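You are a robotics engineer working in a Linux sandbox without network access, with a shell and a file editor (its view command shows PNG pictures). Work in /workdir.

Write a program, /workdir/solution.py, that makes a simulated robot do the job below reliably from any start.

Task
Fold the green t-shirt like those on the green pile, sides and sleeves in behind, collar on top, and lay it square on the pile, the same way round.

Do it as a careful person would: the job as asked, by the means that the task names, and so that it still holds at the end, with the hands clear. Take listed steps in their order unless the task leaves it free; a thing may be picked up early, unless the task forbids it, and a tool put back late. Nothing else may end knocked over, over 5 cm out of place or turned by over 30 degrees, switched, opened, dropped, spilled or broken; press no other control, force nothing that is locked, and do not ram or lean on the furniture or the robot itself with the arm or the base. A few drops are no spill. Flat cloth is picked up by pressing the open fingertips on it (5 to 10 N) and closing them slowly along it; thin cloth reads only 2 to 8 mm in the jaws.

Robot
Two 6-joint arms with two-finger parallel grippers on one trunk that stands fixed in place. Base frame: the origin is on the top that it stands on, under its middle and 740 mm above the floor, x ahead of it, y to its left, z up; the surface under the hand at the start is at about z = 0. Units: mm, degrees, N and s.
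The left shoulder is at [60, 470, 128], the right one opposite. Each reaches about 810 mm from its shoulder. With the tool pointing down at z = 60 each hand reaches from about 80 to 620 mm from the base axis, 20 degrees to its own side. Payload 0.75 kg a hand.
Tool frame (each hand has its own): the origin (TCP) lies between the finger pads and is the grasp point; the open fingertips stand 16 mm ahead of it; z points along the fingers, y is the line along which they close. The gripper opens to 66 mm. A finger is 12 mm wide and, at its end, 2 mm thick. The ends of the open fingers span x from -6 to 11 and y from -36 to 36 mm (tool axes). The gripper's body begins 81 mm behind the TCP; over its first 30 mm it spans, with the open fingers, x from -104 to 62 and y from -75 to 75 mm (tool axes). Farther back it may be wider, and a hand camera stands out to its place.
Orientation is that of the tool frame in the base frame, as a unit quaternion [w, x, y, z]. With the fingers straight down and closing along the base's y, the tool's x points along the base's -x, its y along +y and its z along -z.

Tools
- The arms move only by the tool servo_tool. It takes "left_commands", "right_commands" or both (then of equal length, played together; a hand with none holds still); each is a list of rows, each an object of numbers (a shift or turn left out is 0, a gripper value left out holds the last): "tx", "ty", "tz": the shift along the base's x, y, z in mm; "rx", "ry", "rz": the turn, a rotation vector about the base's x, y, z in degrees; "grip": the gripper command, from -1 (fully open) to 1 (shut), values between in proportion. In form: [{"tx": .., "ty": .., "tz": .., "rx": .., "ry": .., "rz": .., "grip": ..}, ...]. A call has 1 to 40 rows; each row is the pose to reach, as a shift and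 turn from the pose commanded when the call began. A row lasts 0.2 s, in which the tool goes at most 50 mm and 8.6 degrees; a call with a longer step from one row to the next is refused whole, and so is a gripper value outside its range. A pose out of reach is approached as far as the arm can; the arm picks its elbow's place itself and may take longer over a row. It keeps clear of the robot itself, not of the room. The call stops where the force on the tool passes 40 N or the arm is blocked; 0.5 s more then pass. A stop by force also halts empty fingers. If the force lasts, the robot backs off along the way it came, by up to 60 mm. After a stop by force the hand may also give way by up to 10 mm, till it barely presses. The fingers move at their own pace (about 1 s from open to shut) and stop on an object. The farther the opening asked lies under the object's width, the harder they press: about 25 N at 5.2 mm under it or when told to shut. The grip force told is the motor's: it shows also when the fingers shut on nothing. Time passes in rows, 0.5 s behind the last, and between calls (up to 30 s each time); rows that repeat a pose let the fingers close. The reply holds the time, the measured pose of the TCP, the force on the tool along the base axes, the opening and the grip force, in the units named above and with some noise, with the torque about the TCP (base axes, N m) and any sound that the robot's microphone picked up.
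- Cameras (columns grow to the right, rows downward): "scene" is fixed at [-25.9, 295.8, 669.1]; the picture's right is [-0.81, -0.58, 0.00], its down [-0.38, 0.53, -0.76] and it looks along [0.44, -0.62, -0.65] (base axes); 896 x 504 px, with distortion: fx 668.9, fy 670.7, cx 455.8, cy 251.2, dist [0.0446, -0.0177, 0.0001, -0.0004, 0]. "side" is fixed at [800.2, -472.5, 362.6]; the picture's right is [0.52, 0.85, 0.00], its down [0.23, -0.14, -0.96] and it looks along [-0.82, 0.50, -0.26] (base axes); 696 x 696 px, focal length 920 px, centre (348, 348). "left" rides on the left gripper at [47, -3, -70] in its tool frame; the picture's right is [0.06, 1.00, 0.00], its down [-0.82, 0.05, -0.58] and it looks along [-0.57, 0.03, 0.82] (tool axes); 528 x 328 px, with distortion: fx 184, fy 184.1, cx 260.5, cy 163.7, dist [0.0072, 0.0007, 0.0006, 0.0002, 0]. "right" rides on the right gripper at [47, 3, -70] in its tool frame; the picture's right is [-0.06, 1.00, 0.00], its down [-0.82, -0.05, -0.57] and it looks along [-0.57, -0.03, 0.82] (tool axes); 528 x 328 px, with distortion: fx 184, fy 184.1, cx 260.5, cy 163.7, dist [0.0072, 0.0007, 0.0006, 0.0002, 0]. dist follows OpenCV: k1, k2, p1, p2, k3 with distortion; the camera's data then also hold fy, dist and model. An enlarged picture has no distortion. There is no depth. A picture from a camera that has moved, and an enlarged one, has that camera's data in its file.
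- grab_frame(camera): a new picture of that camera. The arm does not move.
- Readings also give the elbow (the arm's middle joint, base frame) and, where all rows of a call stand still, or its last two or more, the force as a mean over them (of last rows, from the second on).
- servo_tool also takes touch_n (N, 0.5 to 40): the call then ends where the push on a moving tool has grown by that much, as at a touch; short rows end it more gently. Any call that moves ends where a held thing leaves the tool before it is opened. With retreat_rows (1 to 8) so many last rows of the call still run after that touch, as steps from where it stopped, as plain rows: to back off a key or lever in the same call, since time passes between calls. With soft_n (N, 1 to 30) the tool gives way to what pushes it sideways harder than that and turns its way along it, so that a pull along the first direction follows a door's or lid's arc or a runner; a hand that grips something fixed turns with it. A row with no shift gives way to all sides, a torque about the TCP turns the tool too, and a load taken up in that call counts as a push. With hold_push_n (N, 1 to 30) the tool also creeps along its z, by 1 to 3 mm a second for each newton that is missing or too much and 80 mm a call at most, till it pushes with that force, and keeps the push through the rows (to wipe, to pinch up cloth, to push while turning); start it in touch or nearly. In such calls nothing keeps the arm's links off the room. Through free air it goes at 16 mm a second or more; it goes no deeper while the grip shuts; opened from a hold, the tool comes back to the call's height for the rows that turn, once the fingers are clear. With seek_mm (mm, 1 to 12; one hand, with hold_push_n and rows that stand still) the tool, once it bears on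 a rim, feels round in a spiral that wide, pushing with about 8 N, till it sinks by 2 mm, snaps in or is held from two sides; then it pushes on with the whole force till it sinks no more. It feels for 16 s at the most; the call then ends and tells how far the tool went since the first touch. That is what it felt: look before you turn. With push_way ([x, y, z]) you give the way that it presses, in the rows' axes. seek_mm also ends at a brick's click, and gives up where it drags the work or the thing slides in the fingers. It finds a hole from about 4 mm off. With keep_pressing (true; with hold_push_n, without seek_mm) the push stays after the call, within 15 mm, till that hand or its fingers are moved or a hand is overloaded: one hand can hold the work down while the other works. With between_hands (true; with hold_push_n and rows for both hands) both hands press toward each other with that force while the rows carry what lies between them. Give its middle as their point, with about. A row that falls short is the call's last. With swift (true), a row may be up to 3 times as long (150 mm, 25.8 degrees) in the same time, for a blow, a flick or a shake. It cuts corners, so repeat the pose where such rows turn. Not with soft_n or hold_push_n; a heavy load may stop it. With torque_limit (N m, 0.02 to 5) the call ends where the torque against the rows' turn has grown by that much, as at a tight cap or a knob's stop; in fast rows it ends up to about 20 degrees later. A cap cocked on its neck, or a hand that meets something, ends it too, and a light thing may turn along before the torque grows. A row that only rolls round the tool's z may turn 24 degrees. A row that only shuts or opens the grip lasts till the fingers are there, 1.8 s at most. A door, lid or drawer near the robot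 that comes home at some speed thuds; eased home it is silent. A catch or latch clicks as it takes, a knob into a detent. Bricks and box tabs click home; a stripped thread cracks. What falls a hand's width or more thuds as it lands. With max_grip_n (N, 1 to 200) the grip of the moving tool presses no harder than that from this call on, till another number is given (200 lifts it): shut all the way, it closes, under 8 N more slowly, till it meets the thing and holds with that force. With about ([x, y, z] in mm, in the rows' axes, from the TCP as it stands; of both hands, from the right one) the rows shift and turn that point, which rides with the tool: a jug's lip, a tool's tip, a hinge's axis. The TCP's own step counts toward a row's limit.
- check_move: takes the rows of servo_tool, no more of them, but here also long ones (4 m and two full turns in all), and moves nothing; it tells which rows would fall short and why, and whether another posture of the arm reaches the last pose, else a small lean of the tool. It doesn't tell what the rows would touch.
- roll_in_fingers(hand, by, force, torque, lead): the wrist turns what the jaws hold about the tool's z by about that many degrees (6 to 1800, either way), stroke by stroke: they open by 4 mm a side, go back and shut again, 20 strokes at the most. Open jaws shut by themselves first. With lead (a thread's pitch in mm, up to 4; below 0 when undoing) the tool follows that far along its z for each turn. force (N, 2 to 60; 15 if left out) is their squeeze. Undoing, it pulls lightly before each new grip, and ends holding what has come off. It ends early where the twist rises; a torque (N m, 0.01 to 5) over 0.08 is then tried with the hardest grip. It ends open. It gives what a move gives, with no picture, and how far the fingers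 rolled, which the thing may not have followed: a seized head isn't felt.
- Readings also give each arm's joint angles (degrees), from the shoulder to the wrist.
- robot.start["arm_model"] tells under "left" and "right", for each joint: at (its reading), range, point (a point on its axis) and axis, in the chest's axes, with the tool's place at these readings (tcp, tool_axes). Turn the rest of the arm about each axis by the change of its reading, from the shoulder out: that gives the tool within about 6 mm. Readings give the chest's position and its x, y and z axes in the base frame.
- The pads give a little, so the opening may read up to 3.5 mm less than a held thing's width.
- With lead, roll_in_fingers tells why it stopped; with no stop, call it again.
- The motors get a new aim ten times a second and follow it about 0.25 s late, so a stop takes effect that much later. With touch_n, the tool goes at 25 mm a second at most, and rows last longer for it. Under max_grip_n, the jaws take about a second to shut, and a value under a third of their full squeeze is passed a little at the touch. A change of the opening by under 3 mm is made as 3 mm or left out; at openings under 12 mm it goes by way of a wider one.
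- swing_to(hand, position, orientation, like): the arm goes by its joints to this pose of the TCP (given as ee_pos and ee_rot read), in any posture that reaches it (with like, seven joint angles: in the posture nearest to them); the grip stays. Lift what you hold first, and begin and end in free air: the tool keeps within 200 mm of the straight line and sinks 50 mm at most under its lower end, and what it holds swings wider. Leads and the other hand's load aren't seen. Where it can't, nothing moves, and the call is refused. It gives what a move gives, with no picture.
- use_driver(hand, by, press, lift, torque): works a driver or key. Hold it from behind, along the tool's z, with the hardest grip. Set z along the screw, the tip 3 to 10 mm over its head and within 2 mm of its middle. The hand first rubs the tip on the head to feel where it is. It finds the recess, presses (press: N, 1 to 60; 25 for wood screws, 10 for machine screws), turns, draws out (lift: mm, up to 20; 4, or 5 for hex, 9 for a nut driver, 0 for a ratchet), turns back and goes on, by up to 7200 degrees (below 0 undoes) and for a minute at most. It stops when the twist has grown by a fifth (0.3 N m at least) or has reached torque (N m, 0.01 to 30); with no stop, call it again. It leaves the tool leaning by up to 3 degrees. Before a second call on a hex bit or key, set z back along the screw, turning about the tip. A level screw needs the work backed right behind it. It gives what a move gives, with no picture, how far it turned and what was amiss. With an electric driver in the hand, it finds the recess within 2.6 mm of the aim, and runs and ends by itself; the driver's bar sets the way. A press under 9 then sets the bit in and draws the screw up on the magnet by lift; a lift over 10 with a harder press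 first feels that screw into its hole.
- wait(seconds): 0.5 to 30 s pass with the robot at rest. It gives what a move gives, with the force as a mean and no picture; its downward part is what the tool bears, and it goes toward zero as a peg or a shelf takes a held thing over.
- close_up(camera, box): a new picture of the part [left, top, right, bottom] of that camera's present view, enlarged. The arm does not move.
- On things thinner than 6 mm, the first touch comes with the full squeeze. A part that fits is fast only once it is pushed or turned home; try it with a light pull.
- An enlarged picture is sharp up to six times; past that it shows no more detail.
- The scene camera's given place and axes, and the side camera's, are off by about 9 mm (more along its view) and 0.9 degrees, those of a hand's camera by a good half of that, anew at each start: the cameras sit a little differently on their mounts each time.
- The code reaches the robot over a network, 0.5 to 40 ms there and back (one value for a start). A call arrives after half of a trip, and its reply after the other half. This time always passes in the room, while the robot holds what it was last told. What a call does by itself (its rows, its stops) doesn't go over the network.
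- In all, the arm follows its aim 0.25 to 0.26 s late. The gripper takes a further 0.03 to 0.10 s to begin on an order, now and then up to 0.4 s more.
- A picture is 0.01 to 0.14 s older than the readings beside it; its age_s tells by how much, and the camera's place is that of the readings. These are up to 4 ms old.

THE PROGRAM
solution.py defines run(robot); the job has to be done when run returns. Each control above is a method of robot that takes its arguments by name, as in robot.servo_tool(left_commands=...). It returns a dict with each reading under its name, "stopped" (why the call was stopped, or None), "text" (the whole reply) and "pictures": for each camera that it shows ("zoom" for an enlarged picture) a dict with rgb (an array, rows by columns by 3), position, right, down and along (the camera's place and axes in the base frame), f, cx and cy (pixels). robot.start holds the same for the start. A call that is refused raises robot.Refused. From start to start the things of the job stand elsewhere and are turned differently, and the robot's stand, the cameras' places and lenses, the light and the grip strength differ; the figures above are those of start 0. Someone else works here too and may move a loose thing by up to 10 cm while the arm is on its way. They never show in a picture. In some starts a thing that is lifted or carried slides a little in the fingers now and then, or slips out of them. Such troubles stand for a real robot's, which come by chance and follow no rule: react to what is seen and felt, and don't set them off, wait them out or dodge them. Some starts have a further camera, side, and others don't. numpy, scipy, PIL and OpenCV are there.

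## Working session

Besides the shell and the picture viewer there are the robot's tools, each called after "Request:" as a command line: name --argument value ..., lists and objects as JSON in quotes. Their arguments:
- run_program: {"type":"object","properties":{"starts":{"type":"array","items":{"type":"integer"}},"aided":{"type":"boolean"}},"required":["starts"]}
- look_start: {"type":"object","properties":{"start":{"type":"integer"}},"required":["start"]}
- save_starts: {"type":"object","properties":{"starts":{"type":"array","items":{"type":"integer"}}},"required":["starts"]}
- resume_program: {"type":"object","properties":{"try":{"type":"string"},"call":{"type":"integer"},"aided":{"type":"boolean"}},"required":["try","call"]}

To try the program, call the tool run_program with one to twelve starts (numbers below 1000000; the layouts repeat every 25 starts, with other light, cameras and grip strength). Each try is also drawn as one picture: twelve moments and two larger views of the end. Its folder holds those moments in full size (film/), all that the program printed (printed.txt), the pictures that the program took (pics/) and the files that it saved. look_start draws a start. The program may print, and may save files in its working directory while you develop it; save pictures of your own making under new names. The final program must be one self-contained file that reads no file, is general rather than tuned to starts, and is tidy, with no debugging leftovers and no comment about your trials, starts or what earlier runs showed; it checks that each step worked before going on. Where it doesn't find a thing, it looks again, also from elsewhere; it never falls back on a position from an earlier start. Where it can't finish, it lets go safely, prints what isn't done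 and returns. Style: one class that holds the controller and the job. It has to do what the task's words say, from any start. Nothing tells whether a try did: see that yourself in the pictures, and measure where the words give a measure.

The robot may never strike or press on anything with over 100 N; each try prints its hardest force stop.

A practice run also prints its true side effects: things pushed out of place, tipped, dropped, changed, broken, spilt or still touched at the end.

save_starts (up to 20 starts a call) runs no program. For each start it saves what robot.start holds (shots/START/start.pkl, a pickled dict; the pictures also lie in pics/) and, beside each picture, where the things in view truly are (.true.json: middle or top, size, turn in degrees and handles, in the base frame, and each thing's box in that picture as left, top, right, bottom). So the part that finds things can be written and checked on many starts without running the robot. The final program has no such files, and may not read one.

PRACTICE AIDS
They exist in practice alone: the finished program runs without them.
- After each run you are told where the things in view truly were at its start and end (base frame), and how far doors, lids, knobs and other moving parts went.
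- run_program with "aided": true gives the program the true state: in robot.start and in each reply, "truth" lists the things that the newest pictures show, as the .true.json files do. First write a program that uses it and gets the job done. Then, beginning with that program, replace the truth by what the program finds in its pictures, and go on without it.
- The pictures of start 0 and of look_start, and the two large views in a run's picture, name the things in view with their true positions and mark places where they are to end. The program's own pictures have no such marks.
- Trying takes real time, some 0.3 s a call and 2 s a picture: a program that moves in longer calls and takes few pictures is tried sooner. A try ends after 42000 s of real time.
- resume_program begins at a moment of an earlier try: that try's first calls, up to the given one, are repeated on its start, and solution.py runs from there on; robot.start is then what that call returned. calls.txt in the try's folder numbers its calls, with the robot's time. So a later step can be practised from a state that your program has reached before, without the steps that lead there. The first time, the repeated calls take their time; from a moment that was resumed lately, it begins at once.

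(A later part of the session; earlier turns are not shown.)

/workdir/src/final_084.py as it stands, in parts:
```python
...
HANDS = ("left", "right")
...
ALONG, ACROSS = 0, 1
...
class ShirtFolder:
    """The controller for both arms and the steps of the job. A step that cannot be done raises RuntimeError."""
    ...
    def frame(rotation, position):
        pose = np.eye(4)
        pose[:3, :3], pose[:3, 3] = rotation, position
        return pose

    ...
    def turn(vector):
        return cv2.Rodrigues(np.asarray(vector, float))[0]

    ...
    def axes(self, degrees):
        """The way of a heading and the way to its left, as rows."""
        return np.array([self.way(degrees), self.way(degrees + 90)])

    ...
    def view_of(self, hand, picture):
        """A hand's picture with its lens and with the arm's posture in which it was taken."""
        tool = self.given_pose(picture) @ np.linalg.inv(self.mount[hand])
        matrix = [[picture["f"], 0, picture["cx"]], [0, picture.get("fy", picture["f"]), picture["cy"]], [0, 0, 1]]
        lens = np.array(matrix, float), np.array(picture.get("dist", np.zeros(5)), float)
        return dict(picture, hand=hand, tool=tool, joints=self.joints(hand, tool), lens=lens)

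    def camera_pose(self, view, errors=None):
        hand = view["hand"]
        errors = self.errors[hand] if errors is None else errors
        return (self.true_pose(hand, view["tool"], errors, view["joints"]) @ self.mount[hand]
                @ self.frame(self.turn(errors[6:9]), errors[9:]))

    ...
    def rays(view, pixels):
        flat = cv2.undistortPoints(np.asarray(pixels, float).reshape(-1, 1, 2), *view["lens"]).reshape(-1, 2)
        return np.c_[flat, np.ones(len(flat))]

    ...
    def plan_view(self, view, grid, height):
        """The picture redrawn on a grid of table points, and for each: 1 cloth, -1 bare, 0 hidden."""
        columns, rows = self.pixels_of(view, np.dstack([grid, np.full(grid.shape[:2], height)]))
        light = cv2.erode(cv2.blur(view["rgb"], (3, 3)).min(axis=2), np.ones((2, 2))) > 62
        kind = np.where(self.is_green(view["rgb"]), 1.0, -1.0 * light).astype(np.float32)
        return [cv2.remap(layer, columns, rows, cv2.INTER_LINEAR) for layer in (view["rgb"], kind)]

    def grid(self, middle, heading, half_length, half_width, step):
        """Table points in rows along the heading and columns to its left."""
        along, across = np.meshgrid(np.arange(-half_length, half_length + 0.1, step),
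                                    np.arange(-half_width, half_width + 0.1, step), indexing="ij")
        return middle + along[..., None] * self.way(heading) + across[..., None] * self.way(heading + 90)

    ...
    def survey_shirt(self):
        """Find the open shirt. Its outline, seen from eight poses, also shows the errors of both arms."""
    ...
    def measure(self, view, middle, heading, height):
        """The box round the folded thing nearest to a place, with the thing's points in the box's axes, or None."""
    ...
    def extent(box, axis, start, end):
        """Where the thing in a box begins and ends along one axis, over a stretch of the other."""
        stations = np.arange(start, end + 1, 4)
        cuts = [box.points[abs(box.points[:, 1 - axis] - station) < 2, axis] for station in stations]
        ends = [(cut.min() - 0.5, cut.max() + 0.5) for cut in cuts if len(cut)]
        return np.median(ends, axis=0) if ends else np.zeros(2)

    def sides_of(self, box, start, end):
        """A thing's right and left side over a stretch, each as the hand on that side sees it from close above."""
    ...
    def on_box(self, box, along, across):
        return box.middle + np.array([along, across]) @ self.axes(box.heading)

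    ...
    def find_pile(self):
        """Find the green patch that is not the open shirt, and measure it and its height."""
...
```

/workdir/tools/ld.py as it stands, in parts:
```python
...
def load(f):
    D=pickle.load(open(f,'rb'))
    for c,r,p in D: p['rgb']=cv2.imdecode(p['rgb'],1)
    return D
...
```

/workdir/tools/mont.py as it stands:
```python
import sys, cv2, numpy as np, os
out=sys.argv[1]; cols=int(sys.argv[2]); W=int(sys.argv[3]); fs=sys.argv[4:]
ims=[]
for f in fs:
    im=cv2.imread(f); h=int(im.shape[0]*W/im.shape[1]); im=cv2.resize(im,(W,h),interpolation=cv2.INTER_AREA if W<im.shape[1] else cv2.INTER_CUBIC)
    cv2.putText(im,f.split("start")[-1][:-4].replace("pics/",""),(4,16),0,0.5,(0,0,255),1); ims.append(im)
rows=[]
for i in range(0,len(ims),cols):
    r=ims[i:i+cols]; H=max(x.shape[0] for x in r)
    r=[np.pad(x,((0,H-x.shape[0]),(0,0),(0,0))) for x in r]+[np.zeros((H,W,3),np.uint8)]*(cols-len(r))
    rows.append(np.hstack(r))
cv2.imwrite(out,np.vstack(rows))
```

```bash
cd /workdir && cat > tools/reg6.py <<'EOF'
# predictors of the lay's sideways offset, replayed from the pictures of unaided tries
import sys,glob,json,pickle,os,numpy as np,cv2
from multiprocessing import Pool
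exec(open('/workdir/src/final_084.py').read())
class R: pass
def pic(p):
    d=json.load(open(p[:-4]+'.json')); d['rgb']=cv2.imread(p)[...,::-1].copy(); return d
def one(a):
    run_,row=a; n=int(row[0]); d=f'/workdir/runs/{run_}_start{n}'
    r=R(); r.start=pickle.load(open(f'/workdir/shots/{n}/start.pkl','rb'))
    P=[p for p in sorted(glob.glob(d+'/pics/*.png')) if '/000_' not in p]; it=iter(P)
    f=ShirtFolder(r); f.park=lambda *a:None; f.look_from=lambda h,p: f.view_of(h,pic(next(it)))
    f.survey_shirt(); f.find_pile(); rest=list(it)
    strip=f.measure(f.view_of('right',pic(rest[3])),f.shirt[:2],f.shirt[2],7)
    V=[(p,f.view_of(p.split('_')[-1][:-4],pic(p))) for p in rest[4:]]
    A=[(p,v,f.camera_pose(v)) for p,v in V]
    k=max(i for i,x in enumerate(A) if x[1]['hand']=='right' and x[2][2,3]>250)
    pk=f.measure(A[k][1],A[k][2][:2,3]+[90,0],0,12)
    k0=min(i for i,x in enumerate(A) if x[1]['hand']=='right' and x[2][2,3]>250)
    pk0=f.measure(A[k0][1],A[k0][2][:2,3]+[90,0],0,12)
    p,v,c=[x for x in A[:k] if x[1]['hand']=='left' and x[2][2,3]>250][-1]
    pile=f.measure(v,c[:2,3]+[90,0],5,f.top-10)
    station=pk.length/2-48
    ext=f.extent(pk,ACROSS,station-16,station+4)
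    f.go=lambda *a,**k:True; r.wait=lambda **k:None; low={x[1]['hand']:x[1] for x in A[k+1:k+3]}; f.look=lambda h:low[h]
    sides=f.sides_of(pk,station-16,station+4)
    st=np.arange(-72,73,4); e=np.array([f.extent(pk,ALONG,s,s)[1] for s in st])
    tips=[st[s*st>20][np.argmax(np.convolve(e,[.25,.5,.25],'same')[s*st>20])] for s in(-1,1)]
    tipx=[e[s*st>20].max() for s in(-1,1)]
    cc=row[7:9]; h=row[9]-90
    return dict(n=n,run=run_,strip=strip,pk=pk,pk0=pk0,pile=pile,ext=ext,sides=sides,tips=tips,tipx=tipx,errors=f.errors,top=f.top,
      mid=(row[3:5]-cc)@f.axes(h).T,neck=(row[5:7]-cc)@f.axes(h).T,off=f.pile.middle-row[1:3],fold=f.extent(pk,ACROSS,-100,-60),
      home=np.r_[f.pile.middle,f.pile.heading],shirt=f.shirt,mount=f.mount)
if __name__=='__main__':
    jobs=[(r,row) for r in sys.argv[1:] for row in np.loadtxt(f'/workdir/view/t{r}.txt',ndmin=2)]
    with Pool(4) as p: res=p.map(one,jobs)
    pickle.dump(res,open('/workdir/view/reg6.pkl','wb'))
EOF
python3 tools/reg6.py 070 072 074 084 086 && cat > tools/reg7.py <<'EOF'
import pickle,numpy as np
from types import SimpleNamespace
D=pickle.load(open('/workdir/view/reg6.pkl','rb')); P={r['n']:r for r in pickle.load(open('/workdir/view/pp.pkl','rb'))}
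Y={'near':[(P[d['n']]['laid'][1,0]-P[d['n']]['laid'][0,0])/2 for d in D],'far':[(P[d['n']]['laid'][1,2]-P[d['n']]['laid'][0,2])/2 for d in D],
   'collar':[P[d['n']]['collar'][0] for d in D],'mid':[d['mid'][1] for d in D],'neck':[d['neck'][1] for d in D]}
X={'pkL':lambda d:d['pk'].length,'pk0L':lambda d:d['pk0'].length,'pkW':lambda d:d['pk'].width,'pkH':lambda d:d['pk'].heading,'pilex':lambda d:d['pile'].middle[0],'pileH':lambda d:d['pile'].heading,
'extc':lambda d:d['ext'].mean(),'sidesc':lambda d:d['sides'].mean(),'dR':lambda d:(d['sides']-d['ext'])[0],'dL':lambda d:(d['sides']-d['ext'])[1],'tipc':lambda d:np.mean(d['tips']),
'tipskew':lambda d:np.diff(d['tipx'])[0],'top':lambda d:d['top'],'offy':lambda d:d['off'][1],'offx':lambda d:d['off'][0],'homey':lambda d:d['home'][1],'homeH':lambda d:d['home'][2],'foldc':lambda d:d['fold'].mean(),'extw':lambda d:np.ptp(d['ext'])-d['pk'].width}
for h in('left','right'):
    for k in range(12): X[h[0]+str(k)]=lambda d,h=h,k=k:d['errors'][h][k]
print(' '*8,*['%7s'%y for y in Y]); print('mean    ',*['%7.1f'%np.mean(y) for y in Y.values()]); print('sd      ',*['%7.1f'%np.std(y) for y in Y.values()])
for k,y in Y.items(): print('%-8s'%k,*['%7.2f'%np.corrcoef(y,z)[0,1] for z in Y.values()])
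for k,f in X.items():
    x=[f(d) for d in D]; c=[np.corrcoef(x,y)[0,1] for y in Y.values()]
    print('%-8s'%k,*['%7.2f'%v for v in c],' mean %.3f sd %.3f'%(np.mean(x),np.std(x)),'*'*int(max(map(abs,c))>.33))
EOF
python3 tools/reg7.py
```

```text
            near     far  collar     mid    neck
mean         1.0     0.7    -1.1     0.9    -2.0
sd           7.3     6.4    13.0     4.8     7.9
near        1.00    0.57    0.89    0.74    0.81
far         0.57    1.00    0.56    0.89    0.39
collar      0.89    0.56    1.00    0.67    0.83
mid         0.74    0.89    0.67    1.00    0.54
neck        0.81    0.39    0.83    0.54    1.00
pkL         0.04    0.22    0.06    0.08    0.02  mean 226.559 sd 3.099 
pk0L        0.12    0.21    0.28    0.13    0.15  mean 440.586 sd 3.502 
pkW         0.19   -0.02    0.24   -0.05    0.32  mean 182.484 sd 6.613 
pkH        -0.13   -0.18   -0.04   -0.18   -0.26  mean -2.058 sd 2.182 
pilex       0.10    0.23    0.02    0.24   -0.15  mean 346.194 sd 53.212 
pileH      -0.04   -0.22    0.00   -0.09   -0.02  mean 9.342 sd 0.739 
extc        0.17    0.23    0.16    0.22    0.25  mean 0.858 sd 1.319 
sidesc      0.17    0.01    0.18   -0.01    0.25  mean -1.417 sd 1.990 
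dR          0.14   -0.17    0.06   -0.20    0.08  mean -3.633 sd 2.020 
dL         -0.03   -0.09    0.07   -0.10    0.08  mean -0.917 sd 2.290 
tipc        0.29    0.13    0.43    0.10    0.54  mean 0.900 sd 4.905 *
tipskew    -0.13   -0.30   -0.11   -0.23   -0.18  mean 0.658 sd 2.870 
top        -0.11    0.21   -0.01    0.18   -0.26  mean 40.300 sd 1.994 
offy        0.06   -0.17    0.11   -0.16    0.10  mean -0.267 sd 3.199 
offx        0.02    0.14    0.05    0.17    0.13  mean 2.027 sd 4.539 
homey      -0.15    0.07   -0.08   -0.06   -0.19  mean 307.966 sd 42.754 
homeH       0.10    0.00    0.03    0.08   -0.09  mean -0.708 sd 13.777 
foldc      -0.14   -0.29   -0.07   -0.30   -0.20  mean -0.003 sd 1.731 
extw        0.10   -0.07    0.05   -0.03    0.15  mean 1.251 sd 2.922 
l0         -0.10   -0.17   -0.07   -0.19   -0.10  mean -0.004 sd 0.017 
l1          0.02    0.01    0.08    0.05   -0.03  mean 0.003 sd 0.007 
l2         -0.14   -0.12   -0.23   -0.15   -0.21  mean -0.006 sd 0.008 
l3          0.14    0.07    0.14    0.09    0.18  mean 0.001 sd 0.045 
l4          0.04   -0.14    0.07   -0.16    0.00  mean 0.001 sd 0.024 
l5          0.19    0.18    0.14    0.19   -0.04  mean -0.006 sd 0.035 
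l6          0.05    0.11    0.08    0.09    0.02  mean -0.000 sd 0.006 
l7         -0.12   -0.30    0.02   -0.29   -0.01  mean -0.000 sd 0.004 
l8         -0.02   -0.10    0.06   -0.11   -0.08  mean -0.000 sd 0.003 
l9          0.06   -0.14    0.10   -0.07    0.08  mean -0.306 sd 2.659 
l10        -0.09    0.00    0.11   -0.05   -0.07  mean -0.269 sd 2.982 
l11        -0.25   -0.08   -0.13   -0.14   -0.24  mean 0.493 sd 3.827 
r0         -0.02    0.06   -0.10    0.10   -0.31  mean -0.010 sd 0.016 
r1          0.27    0.27    0.26    0.34    0.16  mean 0.002 sd 0.006 *
r2          0.03    0.12    0.20    0.10    0.20  mean -0.000 sd 0.005 
r3          0.04   -0.17    0.09   -0.20    0.26  mean 0.014 sd 0.049 
r4         -0.09    0.18   -0.14    0.11   -0.15  mean 0.014 sd 0.018 
r5          0.11    0.08    0.10    0.10    0.07  mean -0.022 sd 0.043 
r6          0.11    0.23    0.06    0.27    0.07  mean -0.003 sd 0.006 
r7         -0.11    0.03   -0.16    0.09   -0.22  mean 0.001 sd 0.005 
r8         -0.06    0.06   -0.15    0.13   -0.20  mean -0.001 sd 0.003 
r9         -0.01    0.07    0.08    0.09    0.02  mean 0.369 sd 2.461 
r10         0.03    0.16    0.11    0.06    0.03  mean 1.112 sd 2.907 
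r11         0.31    0.36    0.52    0.34    0.41  mean 0.287 sd 3.250 *
```

```bash
cd /workdir && ls -la --time-style=full-iso tools/tips* view/tips* tools/reg*.py tools/calib* | cut -c24-; cat tools/tips.py | cut -c1-220; echo ------; cat tools/tips_data2.py | cut -c1-220 | head -40
```

```text
t      2005 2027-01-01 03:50:51.633887460 +0000 tools/calib1.py
t      2999 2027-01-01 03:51:12.961909349 +0000 tools/calib2.py
t      2045 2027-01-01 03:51:46.809247992 +0000 tools/calib3.py
t      1896 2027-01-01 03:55:38.746625937 +0000 tools/calib4.py
t      1564 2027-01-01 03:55:19.237095125 +0000 tools/calib5.py
t      1568 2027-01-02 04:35:04.982503157 +0000 tools/reg.py
t       743 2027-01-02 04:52:07.841432660 +0000 tools/reg2.py
t      1908 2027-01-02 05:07:39.394670755 +0000 tools/reg3.py
t      1733 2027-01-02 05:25:42.053746583 +0000 tools/reg4.py
t      1140 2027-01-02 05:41:24.534873537 +0000 tools/reg5.py
t      2347 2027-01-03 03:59:46.943420611 +0000 tools/reg6.py
t      1637 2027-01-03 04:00:59.859723614 +0000 tools/reg7.py
t      1492 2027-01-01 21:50:35.531453144 +0000 tools/tips.py
t      1196 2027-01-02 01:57:35.439994800 +0000 tools/tips_data.py
t      1312 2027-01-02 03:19:44.840174965 +0000 tools/tips_data2.py
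t  50028948 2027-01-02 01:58:33.279996914 +0000 view/tips.pkl
t 232385239 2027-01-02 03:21:20.916178477 +0000 view/tips2.pkl
import pickle,numpy as np,cv2,os
exec(open('/workdir/src/final_023.py').read())
D=pickle.load(open('/workdir/view/tips.pkl','rb')); os.makedirs('/workdir/view/t',exist_ok=True)
def tips(f,view,pile,height):
    grid=f.grid(f.on_box(pile,-pile.length/2+20,0),pile.heading,60,90,1.0)
    cloth=f.plan_view(view,grid,height)[1]>0
    edge=np.where(cloth.any(axis=0),cloth.argmax(axis=0),len(cloth)).astype(float)
    edge=cv2.GaussianBlur(edge[None],(0,0),1.5)[0]; y=np.arange(-90,91)
    return np.array([y[s*y>20][edge[s*y>20].argmin()] for s in(-1,1)]),edge
for n,d in D.items():
    f=ShirtFolder.__new__(ShirtFolder); f.mount,f.errors,f.links,f.top,f.pile=d['mount'],d['errors'],d['links'],d['top'],1
    pile=f.measure(d['before'],f.camera_pose(d['before'])[:2,3]+[90,0],0,f.top-10)
    whole=f.measure(d['after'],pile.middle,pile.heading,f.top+14)
    a,_=tips(f,d['before'],pile,f.top-5); b,e=tips(f,d['after'],pile,f.top+14)
    print(n,'top',f.top,'pile tips',a,'gap',np.ptp(a),'| shirt',b,'gap',np.ptp(b),'ratio %.2f'%(np.ptp(b)/np.ptp(a)),'mid',b.mean(),'| turn',whole.heading-pile.heading,'off',((whole.middle-pile.middle)@f.axes(pile.headin
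    im=f.plan_view(d['after'],f.grid(f.on_box(pile,-70,0),pile.heading+180,70,130,.5),f.top+14)[0].copy()
    for y in b: cv2.line(im,(int(260-2*y),200),(int(260-2*y),280),(255,0,0),1)
    for y in a: cv2.line(im,(int(260-2*y),250),(int(260-2*y),280),(0,0,255),1)
    cv2.imwrite(f'/workdir/view/t/start{n}.jpg',im[...,::-1])
------
import sys,glob,json,pickle,numpy as np,cv2
from multiprocessing import Pool
exec(open('/workdir/src/final_045.py').read())
class R: pass
def pic(p):
    d=json.load(open(p[:-4]+'.json')); d['rgb']=cv2.imread(p)[...,::-1].copy(); return d
def one(a):
    run_,n=a; d=f'/workdir/runs/{run_}_start{n}'
    r=R(); r.start=pickle.load(open(f'/workdir/shots/{n}/start.pkl','rb'))
    P=[p for p in sorted(glob.glob(d+'/pics/*.png')) if '/000_' not in p]; it=iter(P)
    f=ShirtFolder(r); f.park=lambda *a:None; f.look_from=lambda h,p: f.view_of(h,pic(next(it)))
    f.survey_shirt(); f.find_pile(); rest=list(it)
    last=max(i for i,p in enumerate(rest) if 'right' in p)
    V=lambda L,h='left':[v for v in (f.view_of(h,pic(p)) for p in L if h in p) if f.camera_pose(v)[2,3]>250]
    before,after=V(rest[:last]),V(rest[last:])
    return n,dict(run=run_,mount=f.mount,errors=f.errors,links=f.links,top=f.top,own=f.pile,befores=before[-3:],before=before[-1],after=after[0],afters=after,packet=V(rest,'right')[-1])
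if __name__=='__main__':
    with Pool(4) as p: D=dict(p.map(one,[('023',n) for n in range(201,213)]+[('026',n) for n in range(213,225)]+[('037',n) for n in range(225,237)]+[('039',n) for n in range(237,249)]+[('045',n) for n in range(249,261)])
    pickle.dump(D,open('/workdir/view/tips2.pkl','wb'))
```

```bash
cd /workdir && python3 tools/mont.py view/m.jpg 3 528 runs/086_start31{0,1,2,3,4,5}/pics/005_right.png && cat runs/086_start310/pics/005_right.json | tr -d ' \n' | cut -c1-600
```

```text
{"position":[78.9,-99.1,364.3],"right":[0.0499,0.9985,-0.0244],"down":[0.8092,-0.0261,0.587],"along":[0.5855,-0.0489,-0.8092],"f":184.0,"cx":260.5,"cy":163.7,"fy":184.1,"dist":[0.0072,0.0007,0.0006,0.0002,0],"model":"radial","age_s":0.049}
```

View /workdir/view/m.jpg

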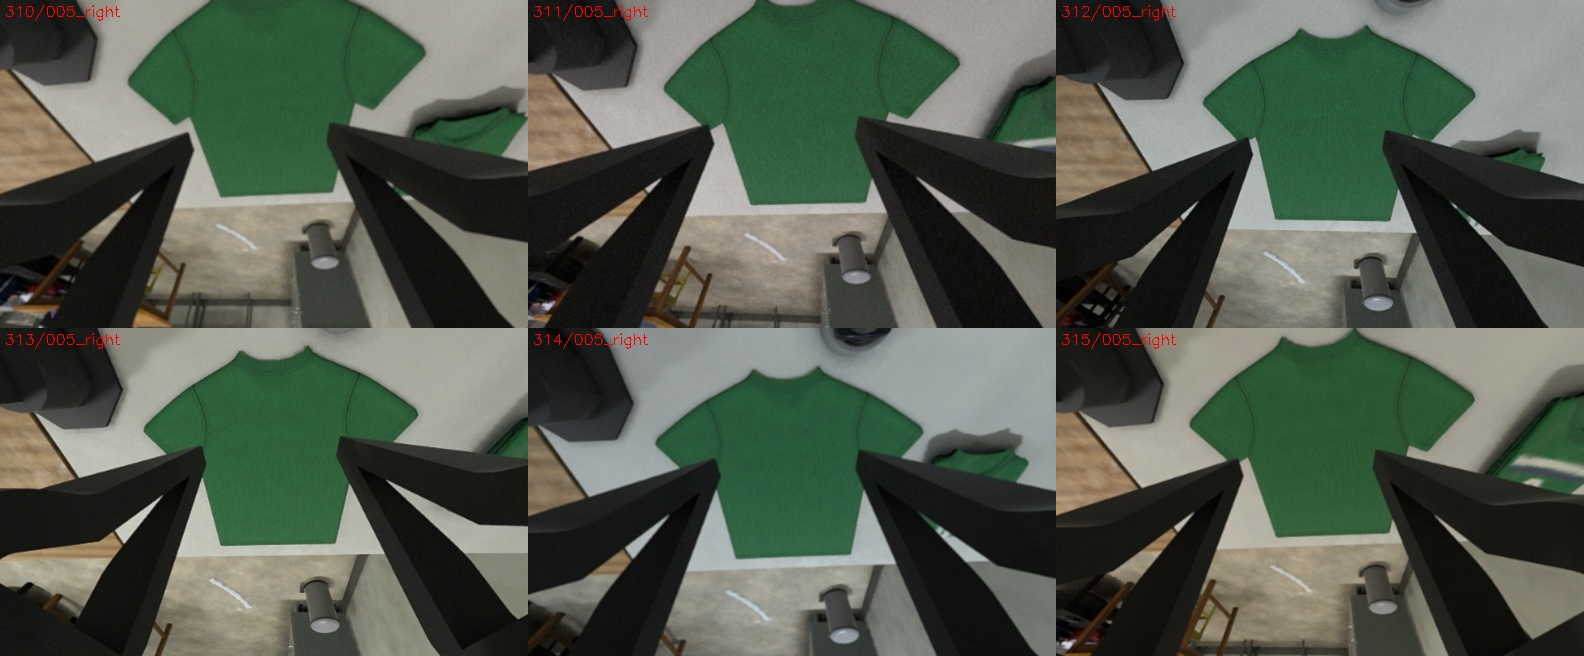

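```bash
cd /workdir && cat > tools/ft.py <<'EOF'
# fingertips in the hand cameras against the fitted mount
import sys,glob,json,pickle,os,numpy as np,cv2
exec(open('/workdir/src/final_084.py').read())
def pic(p):
    d=json.load(open(p[:-4]+'.json')); d['rgb']=cv2.imread(p)[...,::-1].copy(); return d
D=pickle.load(open('/workdir/view/reg6.pkl','rb')); T=[]
for d in D:
    P=[p for p in sorted(glob.glob(f"/workdir/runs/{d['run']}_start{d['n']}/pics/*.png")) if '/000_' not in p][:9]
    d['bright']={}; d['pic']={}
    for h in HANDS:
        V=[pic(p) for p in P if h in p][-4:]
        b=np.max([cv2.GaussianBlur(v['rgb'][...,1].astype(np.float32),(0,0),.6) for v in V],axis=0)
        d['bright'][h]=b; d['pic'][h]=V[0]
        T.append(cv2.resize(np.uint8(b[95:175,160:360]),None,fx=2,fy=2,interpolation=cv2.INTER_CUBIC))
pickle.dump(D,open('/workdir/view/ft.pkl','wb'))
T=T[:32]; cv2.imwrite('/workdir/view/m.png',np.vstack([np.hstack(T[i:i+4]) for i in range(0,32,4)]))
print({(d['pic']['left']['f'],d['pic']['left']['cx'],d['pic']['left']['cy']) for d in D[:6]})
EOF
python3 tools/ft.py
```

```text
{(184.0, 260.5, 163.7)}
```

View /workdir/view/m.png

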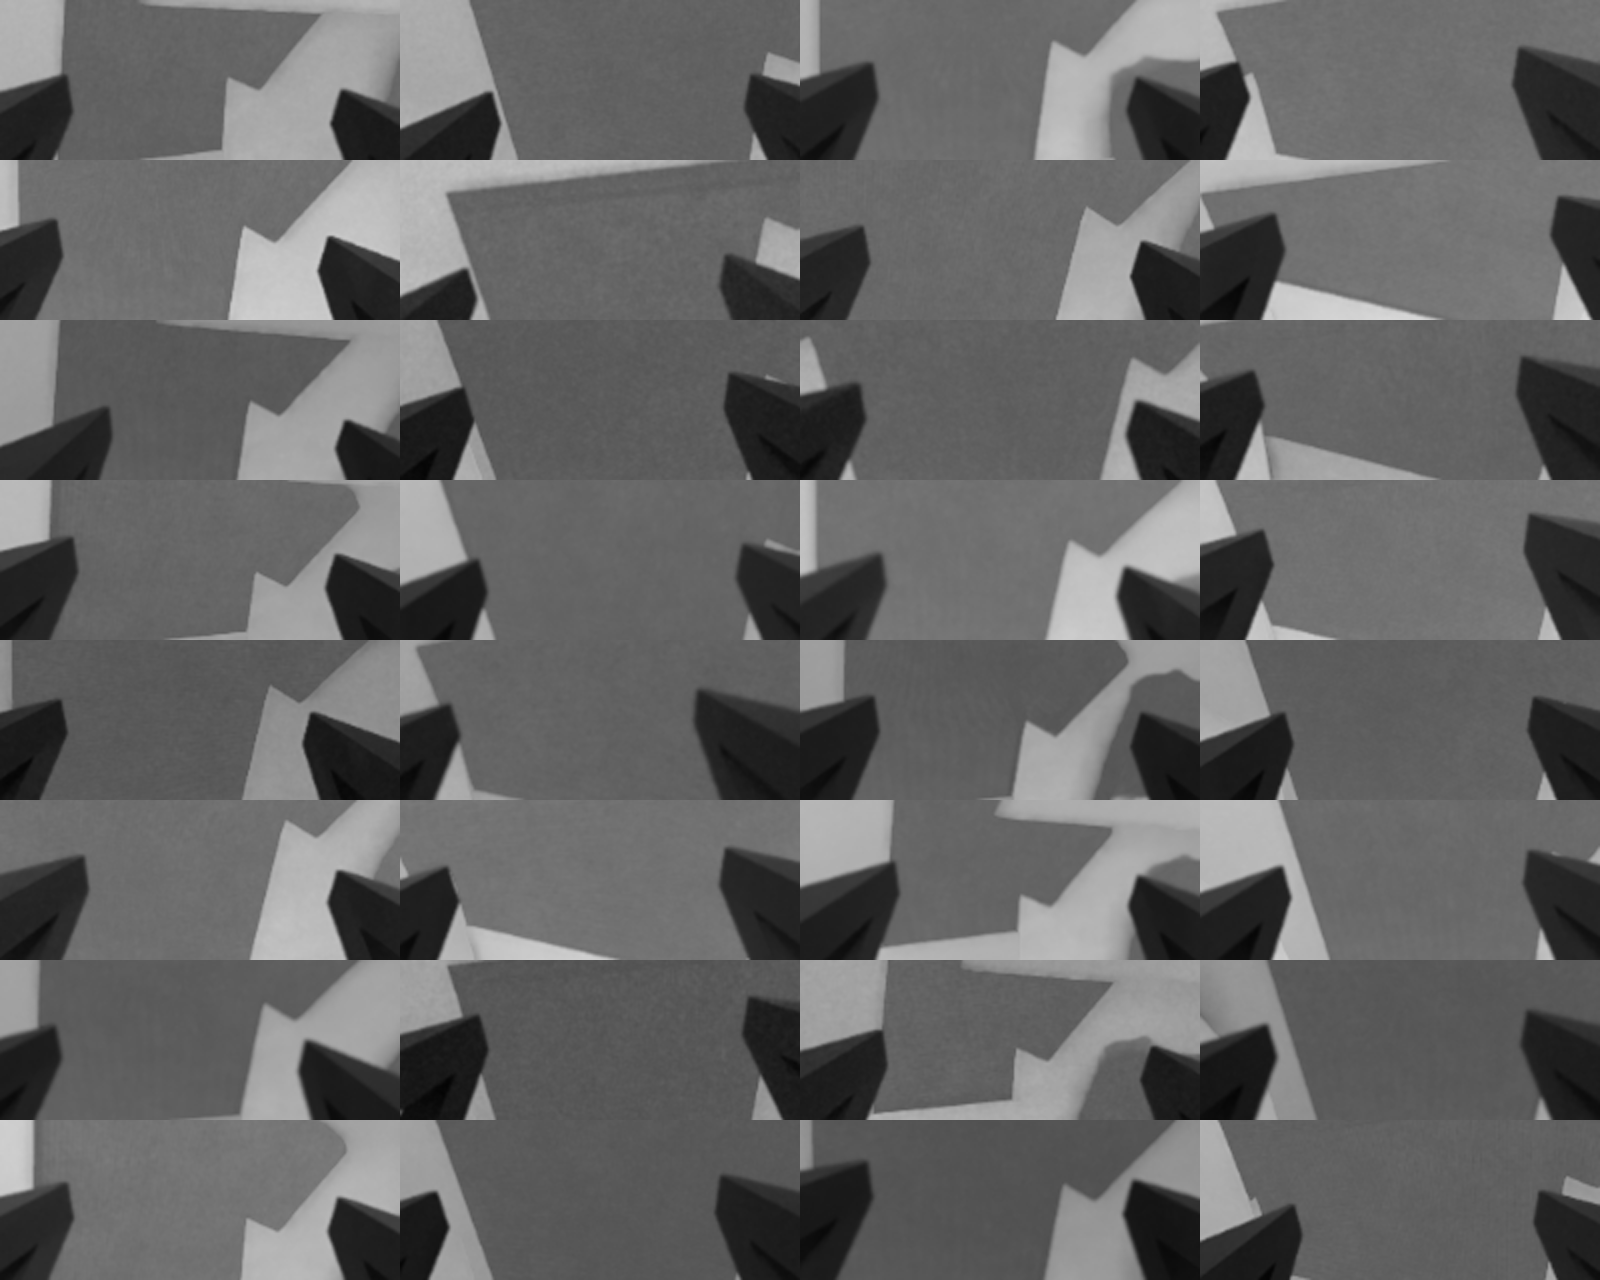

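```bash
cd /workdir && cat > tools/ft2.py <<'EOF'
import pickle,numpy as np,cv2
exec(open('/workdir/src/final_084.py').read())
np.set_printoptions(precision=2,suppress=True,linewidth=200)
D=pickle.load(open('/workdir/view/ft.pkl','rb')); P={r['n']:r for r in pickle.load(open('/workdir/view/pp.pkl','rb'))}
f=ShirtFolder.__new__(ShirtFolder)
def corners(b):
    x0,y0,k=150,95,4
    c=cv2.resize(b[y0:185,x0:375],None,fx=k,fy=k,interpolation=cv2.INTER_LINEAR)
    dark=c<0.68*np.percentile(c[:, 70*k:-70*k],30)
    v,u=np.nonzero(dark); q=np.c_[(u+.5)/k-.5+x0,(v+.5)/k-.5+y0]; out=[]
    for s in(-1,1):
        m=q[s*(q[:,0]-260)>0]; out.append(m[np.argmin(m@[s*.75,.66])])
    return np.array(out)
res={}
for h in HANDS:
    X=[];X0=[];U=[]
    for d in D:
        p=d['pic'][h]; lens=np.array([[184,0,260.5],[0,184.1,163.7],[0,0,1.]]),np.array(p['dist'],float)
        u=corners(d['bright'][h]); r=f.rays({'lens':lens},u); e=d['errors'][h]; U.append(u.ravel())
        for M,out in ((d['mount'][h]@f.frame(f.turn(e[6:9]),e[9:]),X),(d['mount'][h],X0)):
            w=r@M[:3,:3].T
            # both corners at one tool z, 66 apart in y
            t=w/w[:,2:]; z=66/abs(t[1,1]-t[0,1]); pts=M[:3,3]+t*z
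            out.append([*pts.mean(0),np.degrees((pts[1,0]-pts[0,0])/66)])
    X,X0=np.array(X),np.array(X0); res[h]=X
    print(h,'px sd',np.std(U,0),'\n  given mount: mean',X0.mean(0),'sd',X0.std(0),'\n  fitted mount: mean',X.mean(0),'sd',X.std(0))
    E=np.array([d['errors'][h] for d in D]); print('  corr of residual z with e11',np.corrcoef(X[:,2],E[:,11])[0,1],'y with e9',np.corrcoef(X[:,1],E[:,9])[0,1])
Y={'near':[(P[d['n']]['laid'][1,0]-P[d['n']]['laid'][0,0])/2 for d in D],'far':[(P[d['n']]['laid'][1,2]-P[d['n']]['laid'][0,2])/2 for d in D],
   'collar':[P[d['n']]['collar'][0] for d in D],'mid':[d['mid'][1] for d in D],'neck':[d['neck'][1] for d in D]}
print(' '*8,*['%7s'%y for y in Y])
for h in HANDS:
    for k,nm in enumerate('x y z roll'.split()): print('%-8s'%(h[0]+' '+nm),*['%7.2f'%np.corrcoef(res[h][:,k],y)[0,1] for y in Y.values()])
A=np.c_[res['left'][:,:3],res['right'][:,:3],np.ones(len(D))]
for k,y in Y.items():
    c=np.linalg.lstsq(A,y,rcond=None)[0]; print(k,c[:-1],'sd',np.std(y).round(1),'->',(np.std(y-A@c)*np.sqrt(60/53)).round(1))
pickle.dump(res,open('/workdir/view/ft2.pkl','wb'))
EOF
python3 tools/ft2.py
```

```text
left px sd [7.57 7.49 7.17 7.15] 
  given mount: mean [ 7.5   0.13 15.61 -0.35] sd [4.51 3.35 4.73 0.35] 
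  fitted mount: mean [ 7.38 -0.2  16.16 -0.34] sd [0.93 0.98 2.27 0.35]
  corr of residual z with e11 -0.7356809210564165 y with e9 -0.48023743207805764
right px sd [7.4  6.66 7.59 6.96] 
  given mount: mean [ 8.93 -0.38 15.98  0.29] sd [4.21 3.25 5.02 0.42] 
  fitted mount: mean [ 7.58 -0.03 15.48  0.34] sd [0.96 1.08 2.97 0.35]
  corr of residual z with e11 -0.6810729727366753 y with e9 -0.2670312641540751
            near     far  collar     mid    neck
l x        -0.05    0.10    0.05    0.10   -0.15
l y         0.16    0.02    0.24    0.02    0.30
l z         0.16   -0.01    0.12    0.01    0.33
l roll     -0.02    0.10    0.03    0.18   -0.02
r x         0.08    0.21    0.25    0.23    0.07
r y         0.06   -0.17    0.14   -0.20    0.28
r z        -0.21   -0.34   -0.43   -0.34   -0.31
r roll     -0.03   -0.18   -0.10   -0.13   -0.09
near [-0.23  1.02  0.52 -0.51 -0.76 -0.67] sd 7.3 -> 7.4
far [-0.98  0.53  0.06 -0.22 -2.1  -1.01] sd 6.4 -> 6.1
collar [ 0.32  1.62  1.17 -0.32 -0.71 -2.  ] sd 13.0 -> 12.0
mid [-0.85  0.5   0.09 -0.01 -1.81 -0.76] sd 4.8 -> 4.5
neck [ 0.49  1.06  1.27 -0.8   0.49 -0.97] sd 7.9 -> 7.1
```

```bash
cd /workdir && cat > tools/sn2.py <<'EOF'
import sys,glob,re,numpy as np
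np.set_printoptions(precision=1,suppress=True,linewidth=200)
R={}
for run in sys.argv[1:]:
  for d in sorted(glob.glob(f'/workdir/runs/{run}_start*')):
    try: L=open(d+'/log.txt').read().split('\n')
    except Exception: continue
    row={}
    for l in L:
        if not l.startswith('  SNAP'): continue
        f=l.split('|'); name=f[0].split()[1]; P=lambda s:np.array([[float(x) for x in p.split(',')] for p in s.split()[1:]])
        c=P(f[1]); c=c[np.argsort(c[:,0])]; own=P(f[2])
        row[name]=[c[:2,1].mean(),c[2:,1].mean(),P(f[3])[0,1],P(f[4])[0,1],P(f[-1])[:,1].mean(),np.diff(P(f[-1])[:,2])[0],np.diff(P(f[-1])[:,0])[0]]
    if all(k in row for k in('hang','laid','on','sm1','sm2')): R[d[-12:]]=np.array([row[k] for k in('hang','laid','on','sm1','sm2')])
A=np.array(list(R.values())); print(len(A),'rows: hang laid on sm1 sm2; cols near far mid neck hands dz dx'); print(A.mean(0)); print(A.std(0)); print('step sd'); print(np.diff(A,axis=1).std(0))
for j,n in enumerate('near far mid neck'.split()): print(n,'corr with final', np.array([np.corrcoef(A[:,i,j],A[:,-1,j])[0,1] for i in range(5)])*10)
print('final mid/neck vs hands at hang, laid',[[round(np.corrcoef(A[:,i,k],A[:,-1,j])[0,1],2) for k in(4,5,6)] for j in(2,3) for i in(0,1)])
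EOF
python3 tools/sn2.py 019 020 021 022; python3 tools/sn2.py 021 022
```

```text
40 rows: hang laid on sm1 sm2; cols near far mid neck hands dz dx
[[  2.    3.9   2.8   0.3  -0.1  -9.9   6.3]
 [  2.2   1.    2.2   7.9   4.4  -6.2  -0.5]
 [ -1.    0.8   1.2   8.2   6.8 -10.5   0.7]
 [  0.4   0.8   0.7  -0.1   2.8   2.2   5. ]
 [  0.6  -2.2  -0.6  -0.3   2.2  -3.7   5.9]]
[[18.9 27.8  7.2 15.   4.1  3.   4. ]
 [ 5.8  8.5  6.  17.   2.9  3.8  5.1]
 [ 7.3  8.7  6.  16.7  7.6  4.1  6.9]
 [ 9.5  8.4  7.5 20.7  6.6  8.   6.4]
 [ 9.3 12.8  9.6 21.4  4.6  6.2  4.2]]
step sd
[[19.4 25.4  3.7  8.3  3.1  4.4  4.1]
 [ 8.3  0.8  1.3  5.   6.8  4.9  8.6]
 [ 6.3  1.   3.2 11.6  2.3  6.2  4.1]
 [ 1.4  7.1  3.   1.   4.1  4.5  4.4]]
near corr with final [ 1.   1.3  7.5  9.9 10. ]
far corr with final [ 4.7  8.5  8.5  8.6 10. ]
mid corr with final [ 7.3  8.3  8.4  9.7 10. ]
neck corr with final [ 7.4  8.1  8.3 10.  10. ]
final mid/neck vs hands at hang, laid [[np.float64(-0.16), np.float64(-0.23), np.float64(-0.16)], [np.float64(-0.06), np.float64(0.1), np.float64(-0.49)], [np.float64(-0.07), np.float64(-0.23), np.float64(-0.35)], [np.float64(0.14), np.float64(0.27), np.float64(-0.47)]]
17 rows: hang laid on sm1 sm2; cols near far mid neck hands dz dx
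[[  0.6  16.9   5.9   1.8  -2.2 -10.6   4.6]
 [  3.5   1.4   3.6  11.2   4.1  -5.9  -4.6]
 [  2.3   1.4   2.9  11.9   3.8  -8.6  -0.2]
 [  5.8   1.4   3.6   6.8   0.4   6.8   6.4]
 [  5.4   1.3   3.7   6.8   0.1   0.6   5.9]]
[[21.  27.3  3.4  6.2  3.   2.7  3.6]
 [ 6.7  7.2  3.8  8.5  2.6  2.9  2.6]
 [ 8.   7.4  4.5  6.4  2.6  2.2  4. ]
 [ 9.8  7.4  5.9 11.4  3.4  3.2  3.1]
 [ 9.8  7.5  5.9 11.4  3.1  2.2  2.7]]
step sd
[[22.2 24.3  3.   7.   2.5  3.4  3.1]
 [ 8.8  0.7  1.2  5.   0.9  3.5  3.2]
 [ 5.4  0.8  2.5 11.2  1.6  4.2  3.6]
 [ 0.9  0.7  0.4  0.3  2.5  4.   3.3]]
near corr with final [ 1.4  0.5  8.4 10.  10. ]
far corr with final [ 5.1  9.9  9.9 10.  10. ]
mid corr with final [ 3.1  8.4  9.1 10.  10. ]
neck corr with final [ 1.9  3.4  3.  10.  10. ]
final mid/neck vs hands at hang, laid [[np.float64(-0.12), np.float64(0.39), np.float64(-0.02)], [np.float64(-0.21), np.float64(0.33), np.float64(-0.14)], [np.float64(-0.03), np.float64(0.12), np.float64(-0.19)], [np.float64(0.24), np.float64(0.09), np.float64(-0.42)]]
```

```bash
cd /workdir && cat > tools/hem2.py <<'EOF'
import sys,glob,json,pickle,os,numpy as np,cv2
exec(open('/workdir/src/final_084.py').read())
def pic(p):
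    d=json.load(open(p[:-4]+'.json')); d['rgb']=cv2.imread(p)[...,::-1].copy(); return d
class R: pass
D=pickle.load(open('/workdir/view/reg6.pkl','rb')); out=[]
for d in D:
    r=R(); r.start=pickle.load(open(f"/workdir/shots/{d['n']}/start.pkl",'rb')); f=ShirtFolder(r); f.errors=d['errors']; f.pile=1
    P=[p for p in sorted(glob.glob(f"/workdir/runs/{d['run']}_start{d['n']}/pics/*_right.png")) if '/000_' not in p]
    V=[f.view_of('right',pic(p)) for p in P]; V=[v for v in V if f.camera_pose(v)[2,3]>250]
    hi=[i for i,v in enumerate(V) if abs(f.camera_pose(v)[2,3]-370)<15]; s=d['pk0']; v=V[hi[-1]+1]
    b=f.measure(v,f.on_box(s,-s.length/4,0),s.heading,12)
    a=f.plan_view(s.view,f.grid(f.on_box(s,-s.length/4,0),s.heading+180,130,110,1.),7)[0]; c=f.plan_view(v,f.grid(f.on_box(s,-s.length/4,0),s.heading+180,130,110,1.),12)[0]
    im=np.uint8(255*(np.vstack([a,c])/255.)**.7); cv2.putText(im,'%d L%.0f>%.0f'%(d['n'],b.length,d['pk'].length),(4,16),0,.55,(255,0,0),2)
    out.append((b.length,im,d['n'],s.length))
out.sort(key=lambda x:-x[0]); print([(x[2],round(x[0]),round(x[3])) for x in out])
T=[x[1] for x in out[:12]+out[-4:]]
cv2.imwrite('/workdir/view/m.jpg',np.vstack([np.hstack(T[i:i+8]) for i in range(0,16,8)])[...,::-1])
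EOF
python3 tools/hem2.py
```

```text
[(310, 243, 442), (265, 240, 441), (315, 240, 442), (319, 239, 438), (297, 238, 442), (273, 238, 446), (280, 238, 444), (278, 238, 438), (291, 237, 445), (277, 237, 444), (295, 236, 440), (285, 236, 438), (294, 236, 436), (303, 236, 440), (282, 236, 442), (262, 236, 444), (290, 236, 436), (289, 235, 432), (308, 235, 435), (272, 235, 439), (288, 235, 442), (287, 234, 441), (320, 234, 442), (268, 234, 445), (274, 234, 444), (283, 234, 440), (309, 234, 442), (306, 234, 442), (298, 233, 446), (296, 233, 440), (305, 233, 441), (276, 233, 440), (271, 233, 444), (279, 232, 434), (284, 232, 442), (317, 232, 438), (318, 232, 441), (270, 232, 436), (293, 232, 442), (261, 232, 438), (292, 232, 446), (300, 232, 438), (304, 232, 440), (313, 232, 446), (275, 232, 440), (311, 232, 444), (307, 231, 441), (267, 231, 438), (299, 231, 442), (269, 230, 440), (266, 230, 447), (263, 230, 437), (316, 230, 434), (286, 230, 439), (312, 230, 436), (314, 228, 442), (264, 228, 444), (301, 228, 433), (302, 228, 436), (281, 225, 446)]
```

View /workdir/view/m.jpg

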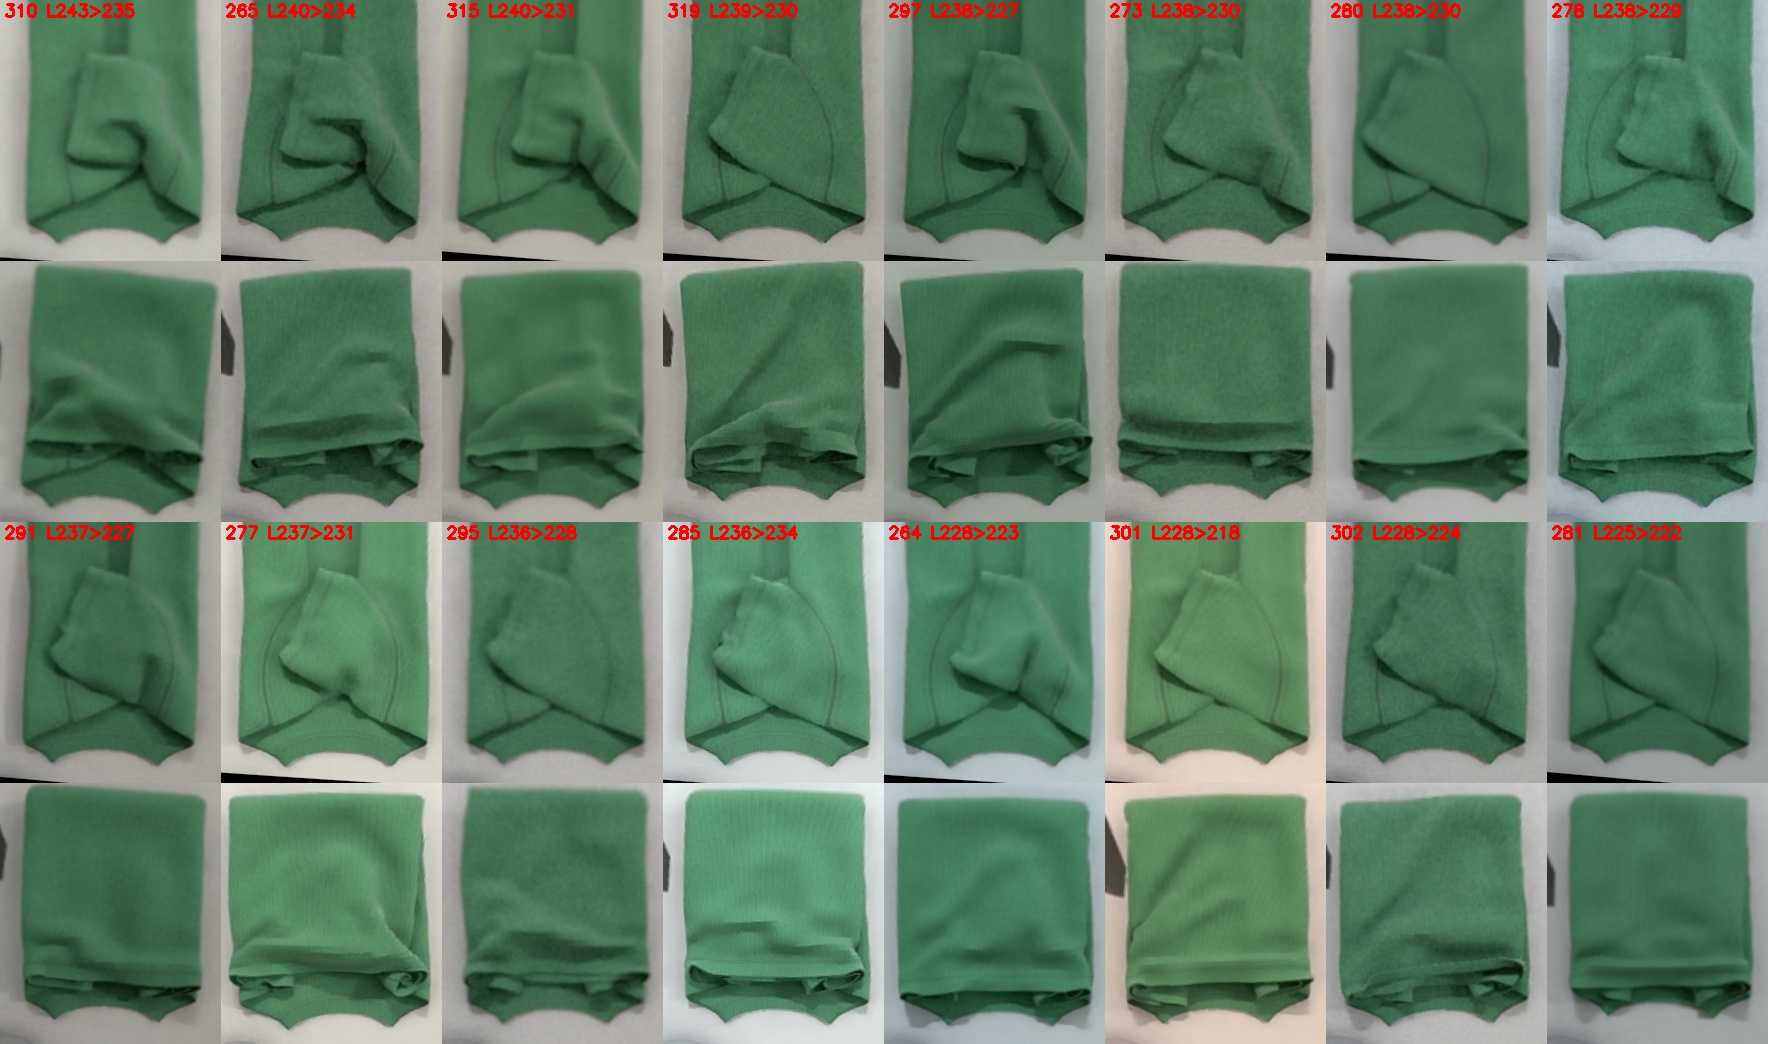

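```bash
cd /workdir && cat > tools/hem3.py <<'EOF'
import pickle,numpy as np,cv2
exec(open('/workdir/src/final_084.py').read())
class R: pass
D=pickle.load(open('/workdir/view/reg6.pkl','rb')); P={r['n']:r for r in pickle.load(open('/workdir/view/pp.pkl','rb'))}; out=[]
for d in D:
    r=R(); r.start=pickle.load(open(f"/workdir/shots/{d['n']}/start.pkl",'rb')); f=ShirtFolder(r); f.errors=d['errors']; s=d['pk0']; p=P[d['n']]
    a=f.plan_view(s.view,f.grid(f.on_box(s,-s.length/2+105,0),s.heading+180,110,105,1.25),7)[0]
    im=np.uint8(255*(a/255.)**.7); L,Rr=p['laid'][1].max(),p['laid'][0].max(); o=max(L,Rr)
    cv2.putText(im,'%d %s%.0f'%(d['n'],'LR'[int(Rr>L)],o),(4,16),0,.55,(255,0,0),2); out.append((o,im))
out.sort(key=lambda x:-x[0]); T=[x[1] for x in out]
cv2.imwrite('/workdir/view/m.jpg',np.vstack([np.hstack(T[i:i+10]) for i in range(0,60,10)])[...,::-1])
EOF
python3 tools/hem3.py
```

```text
(no output)
```

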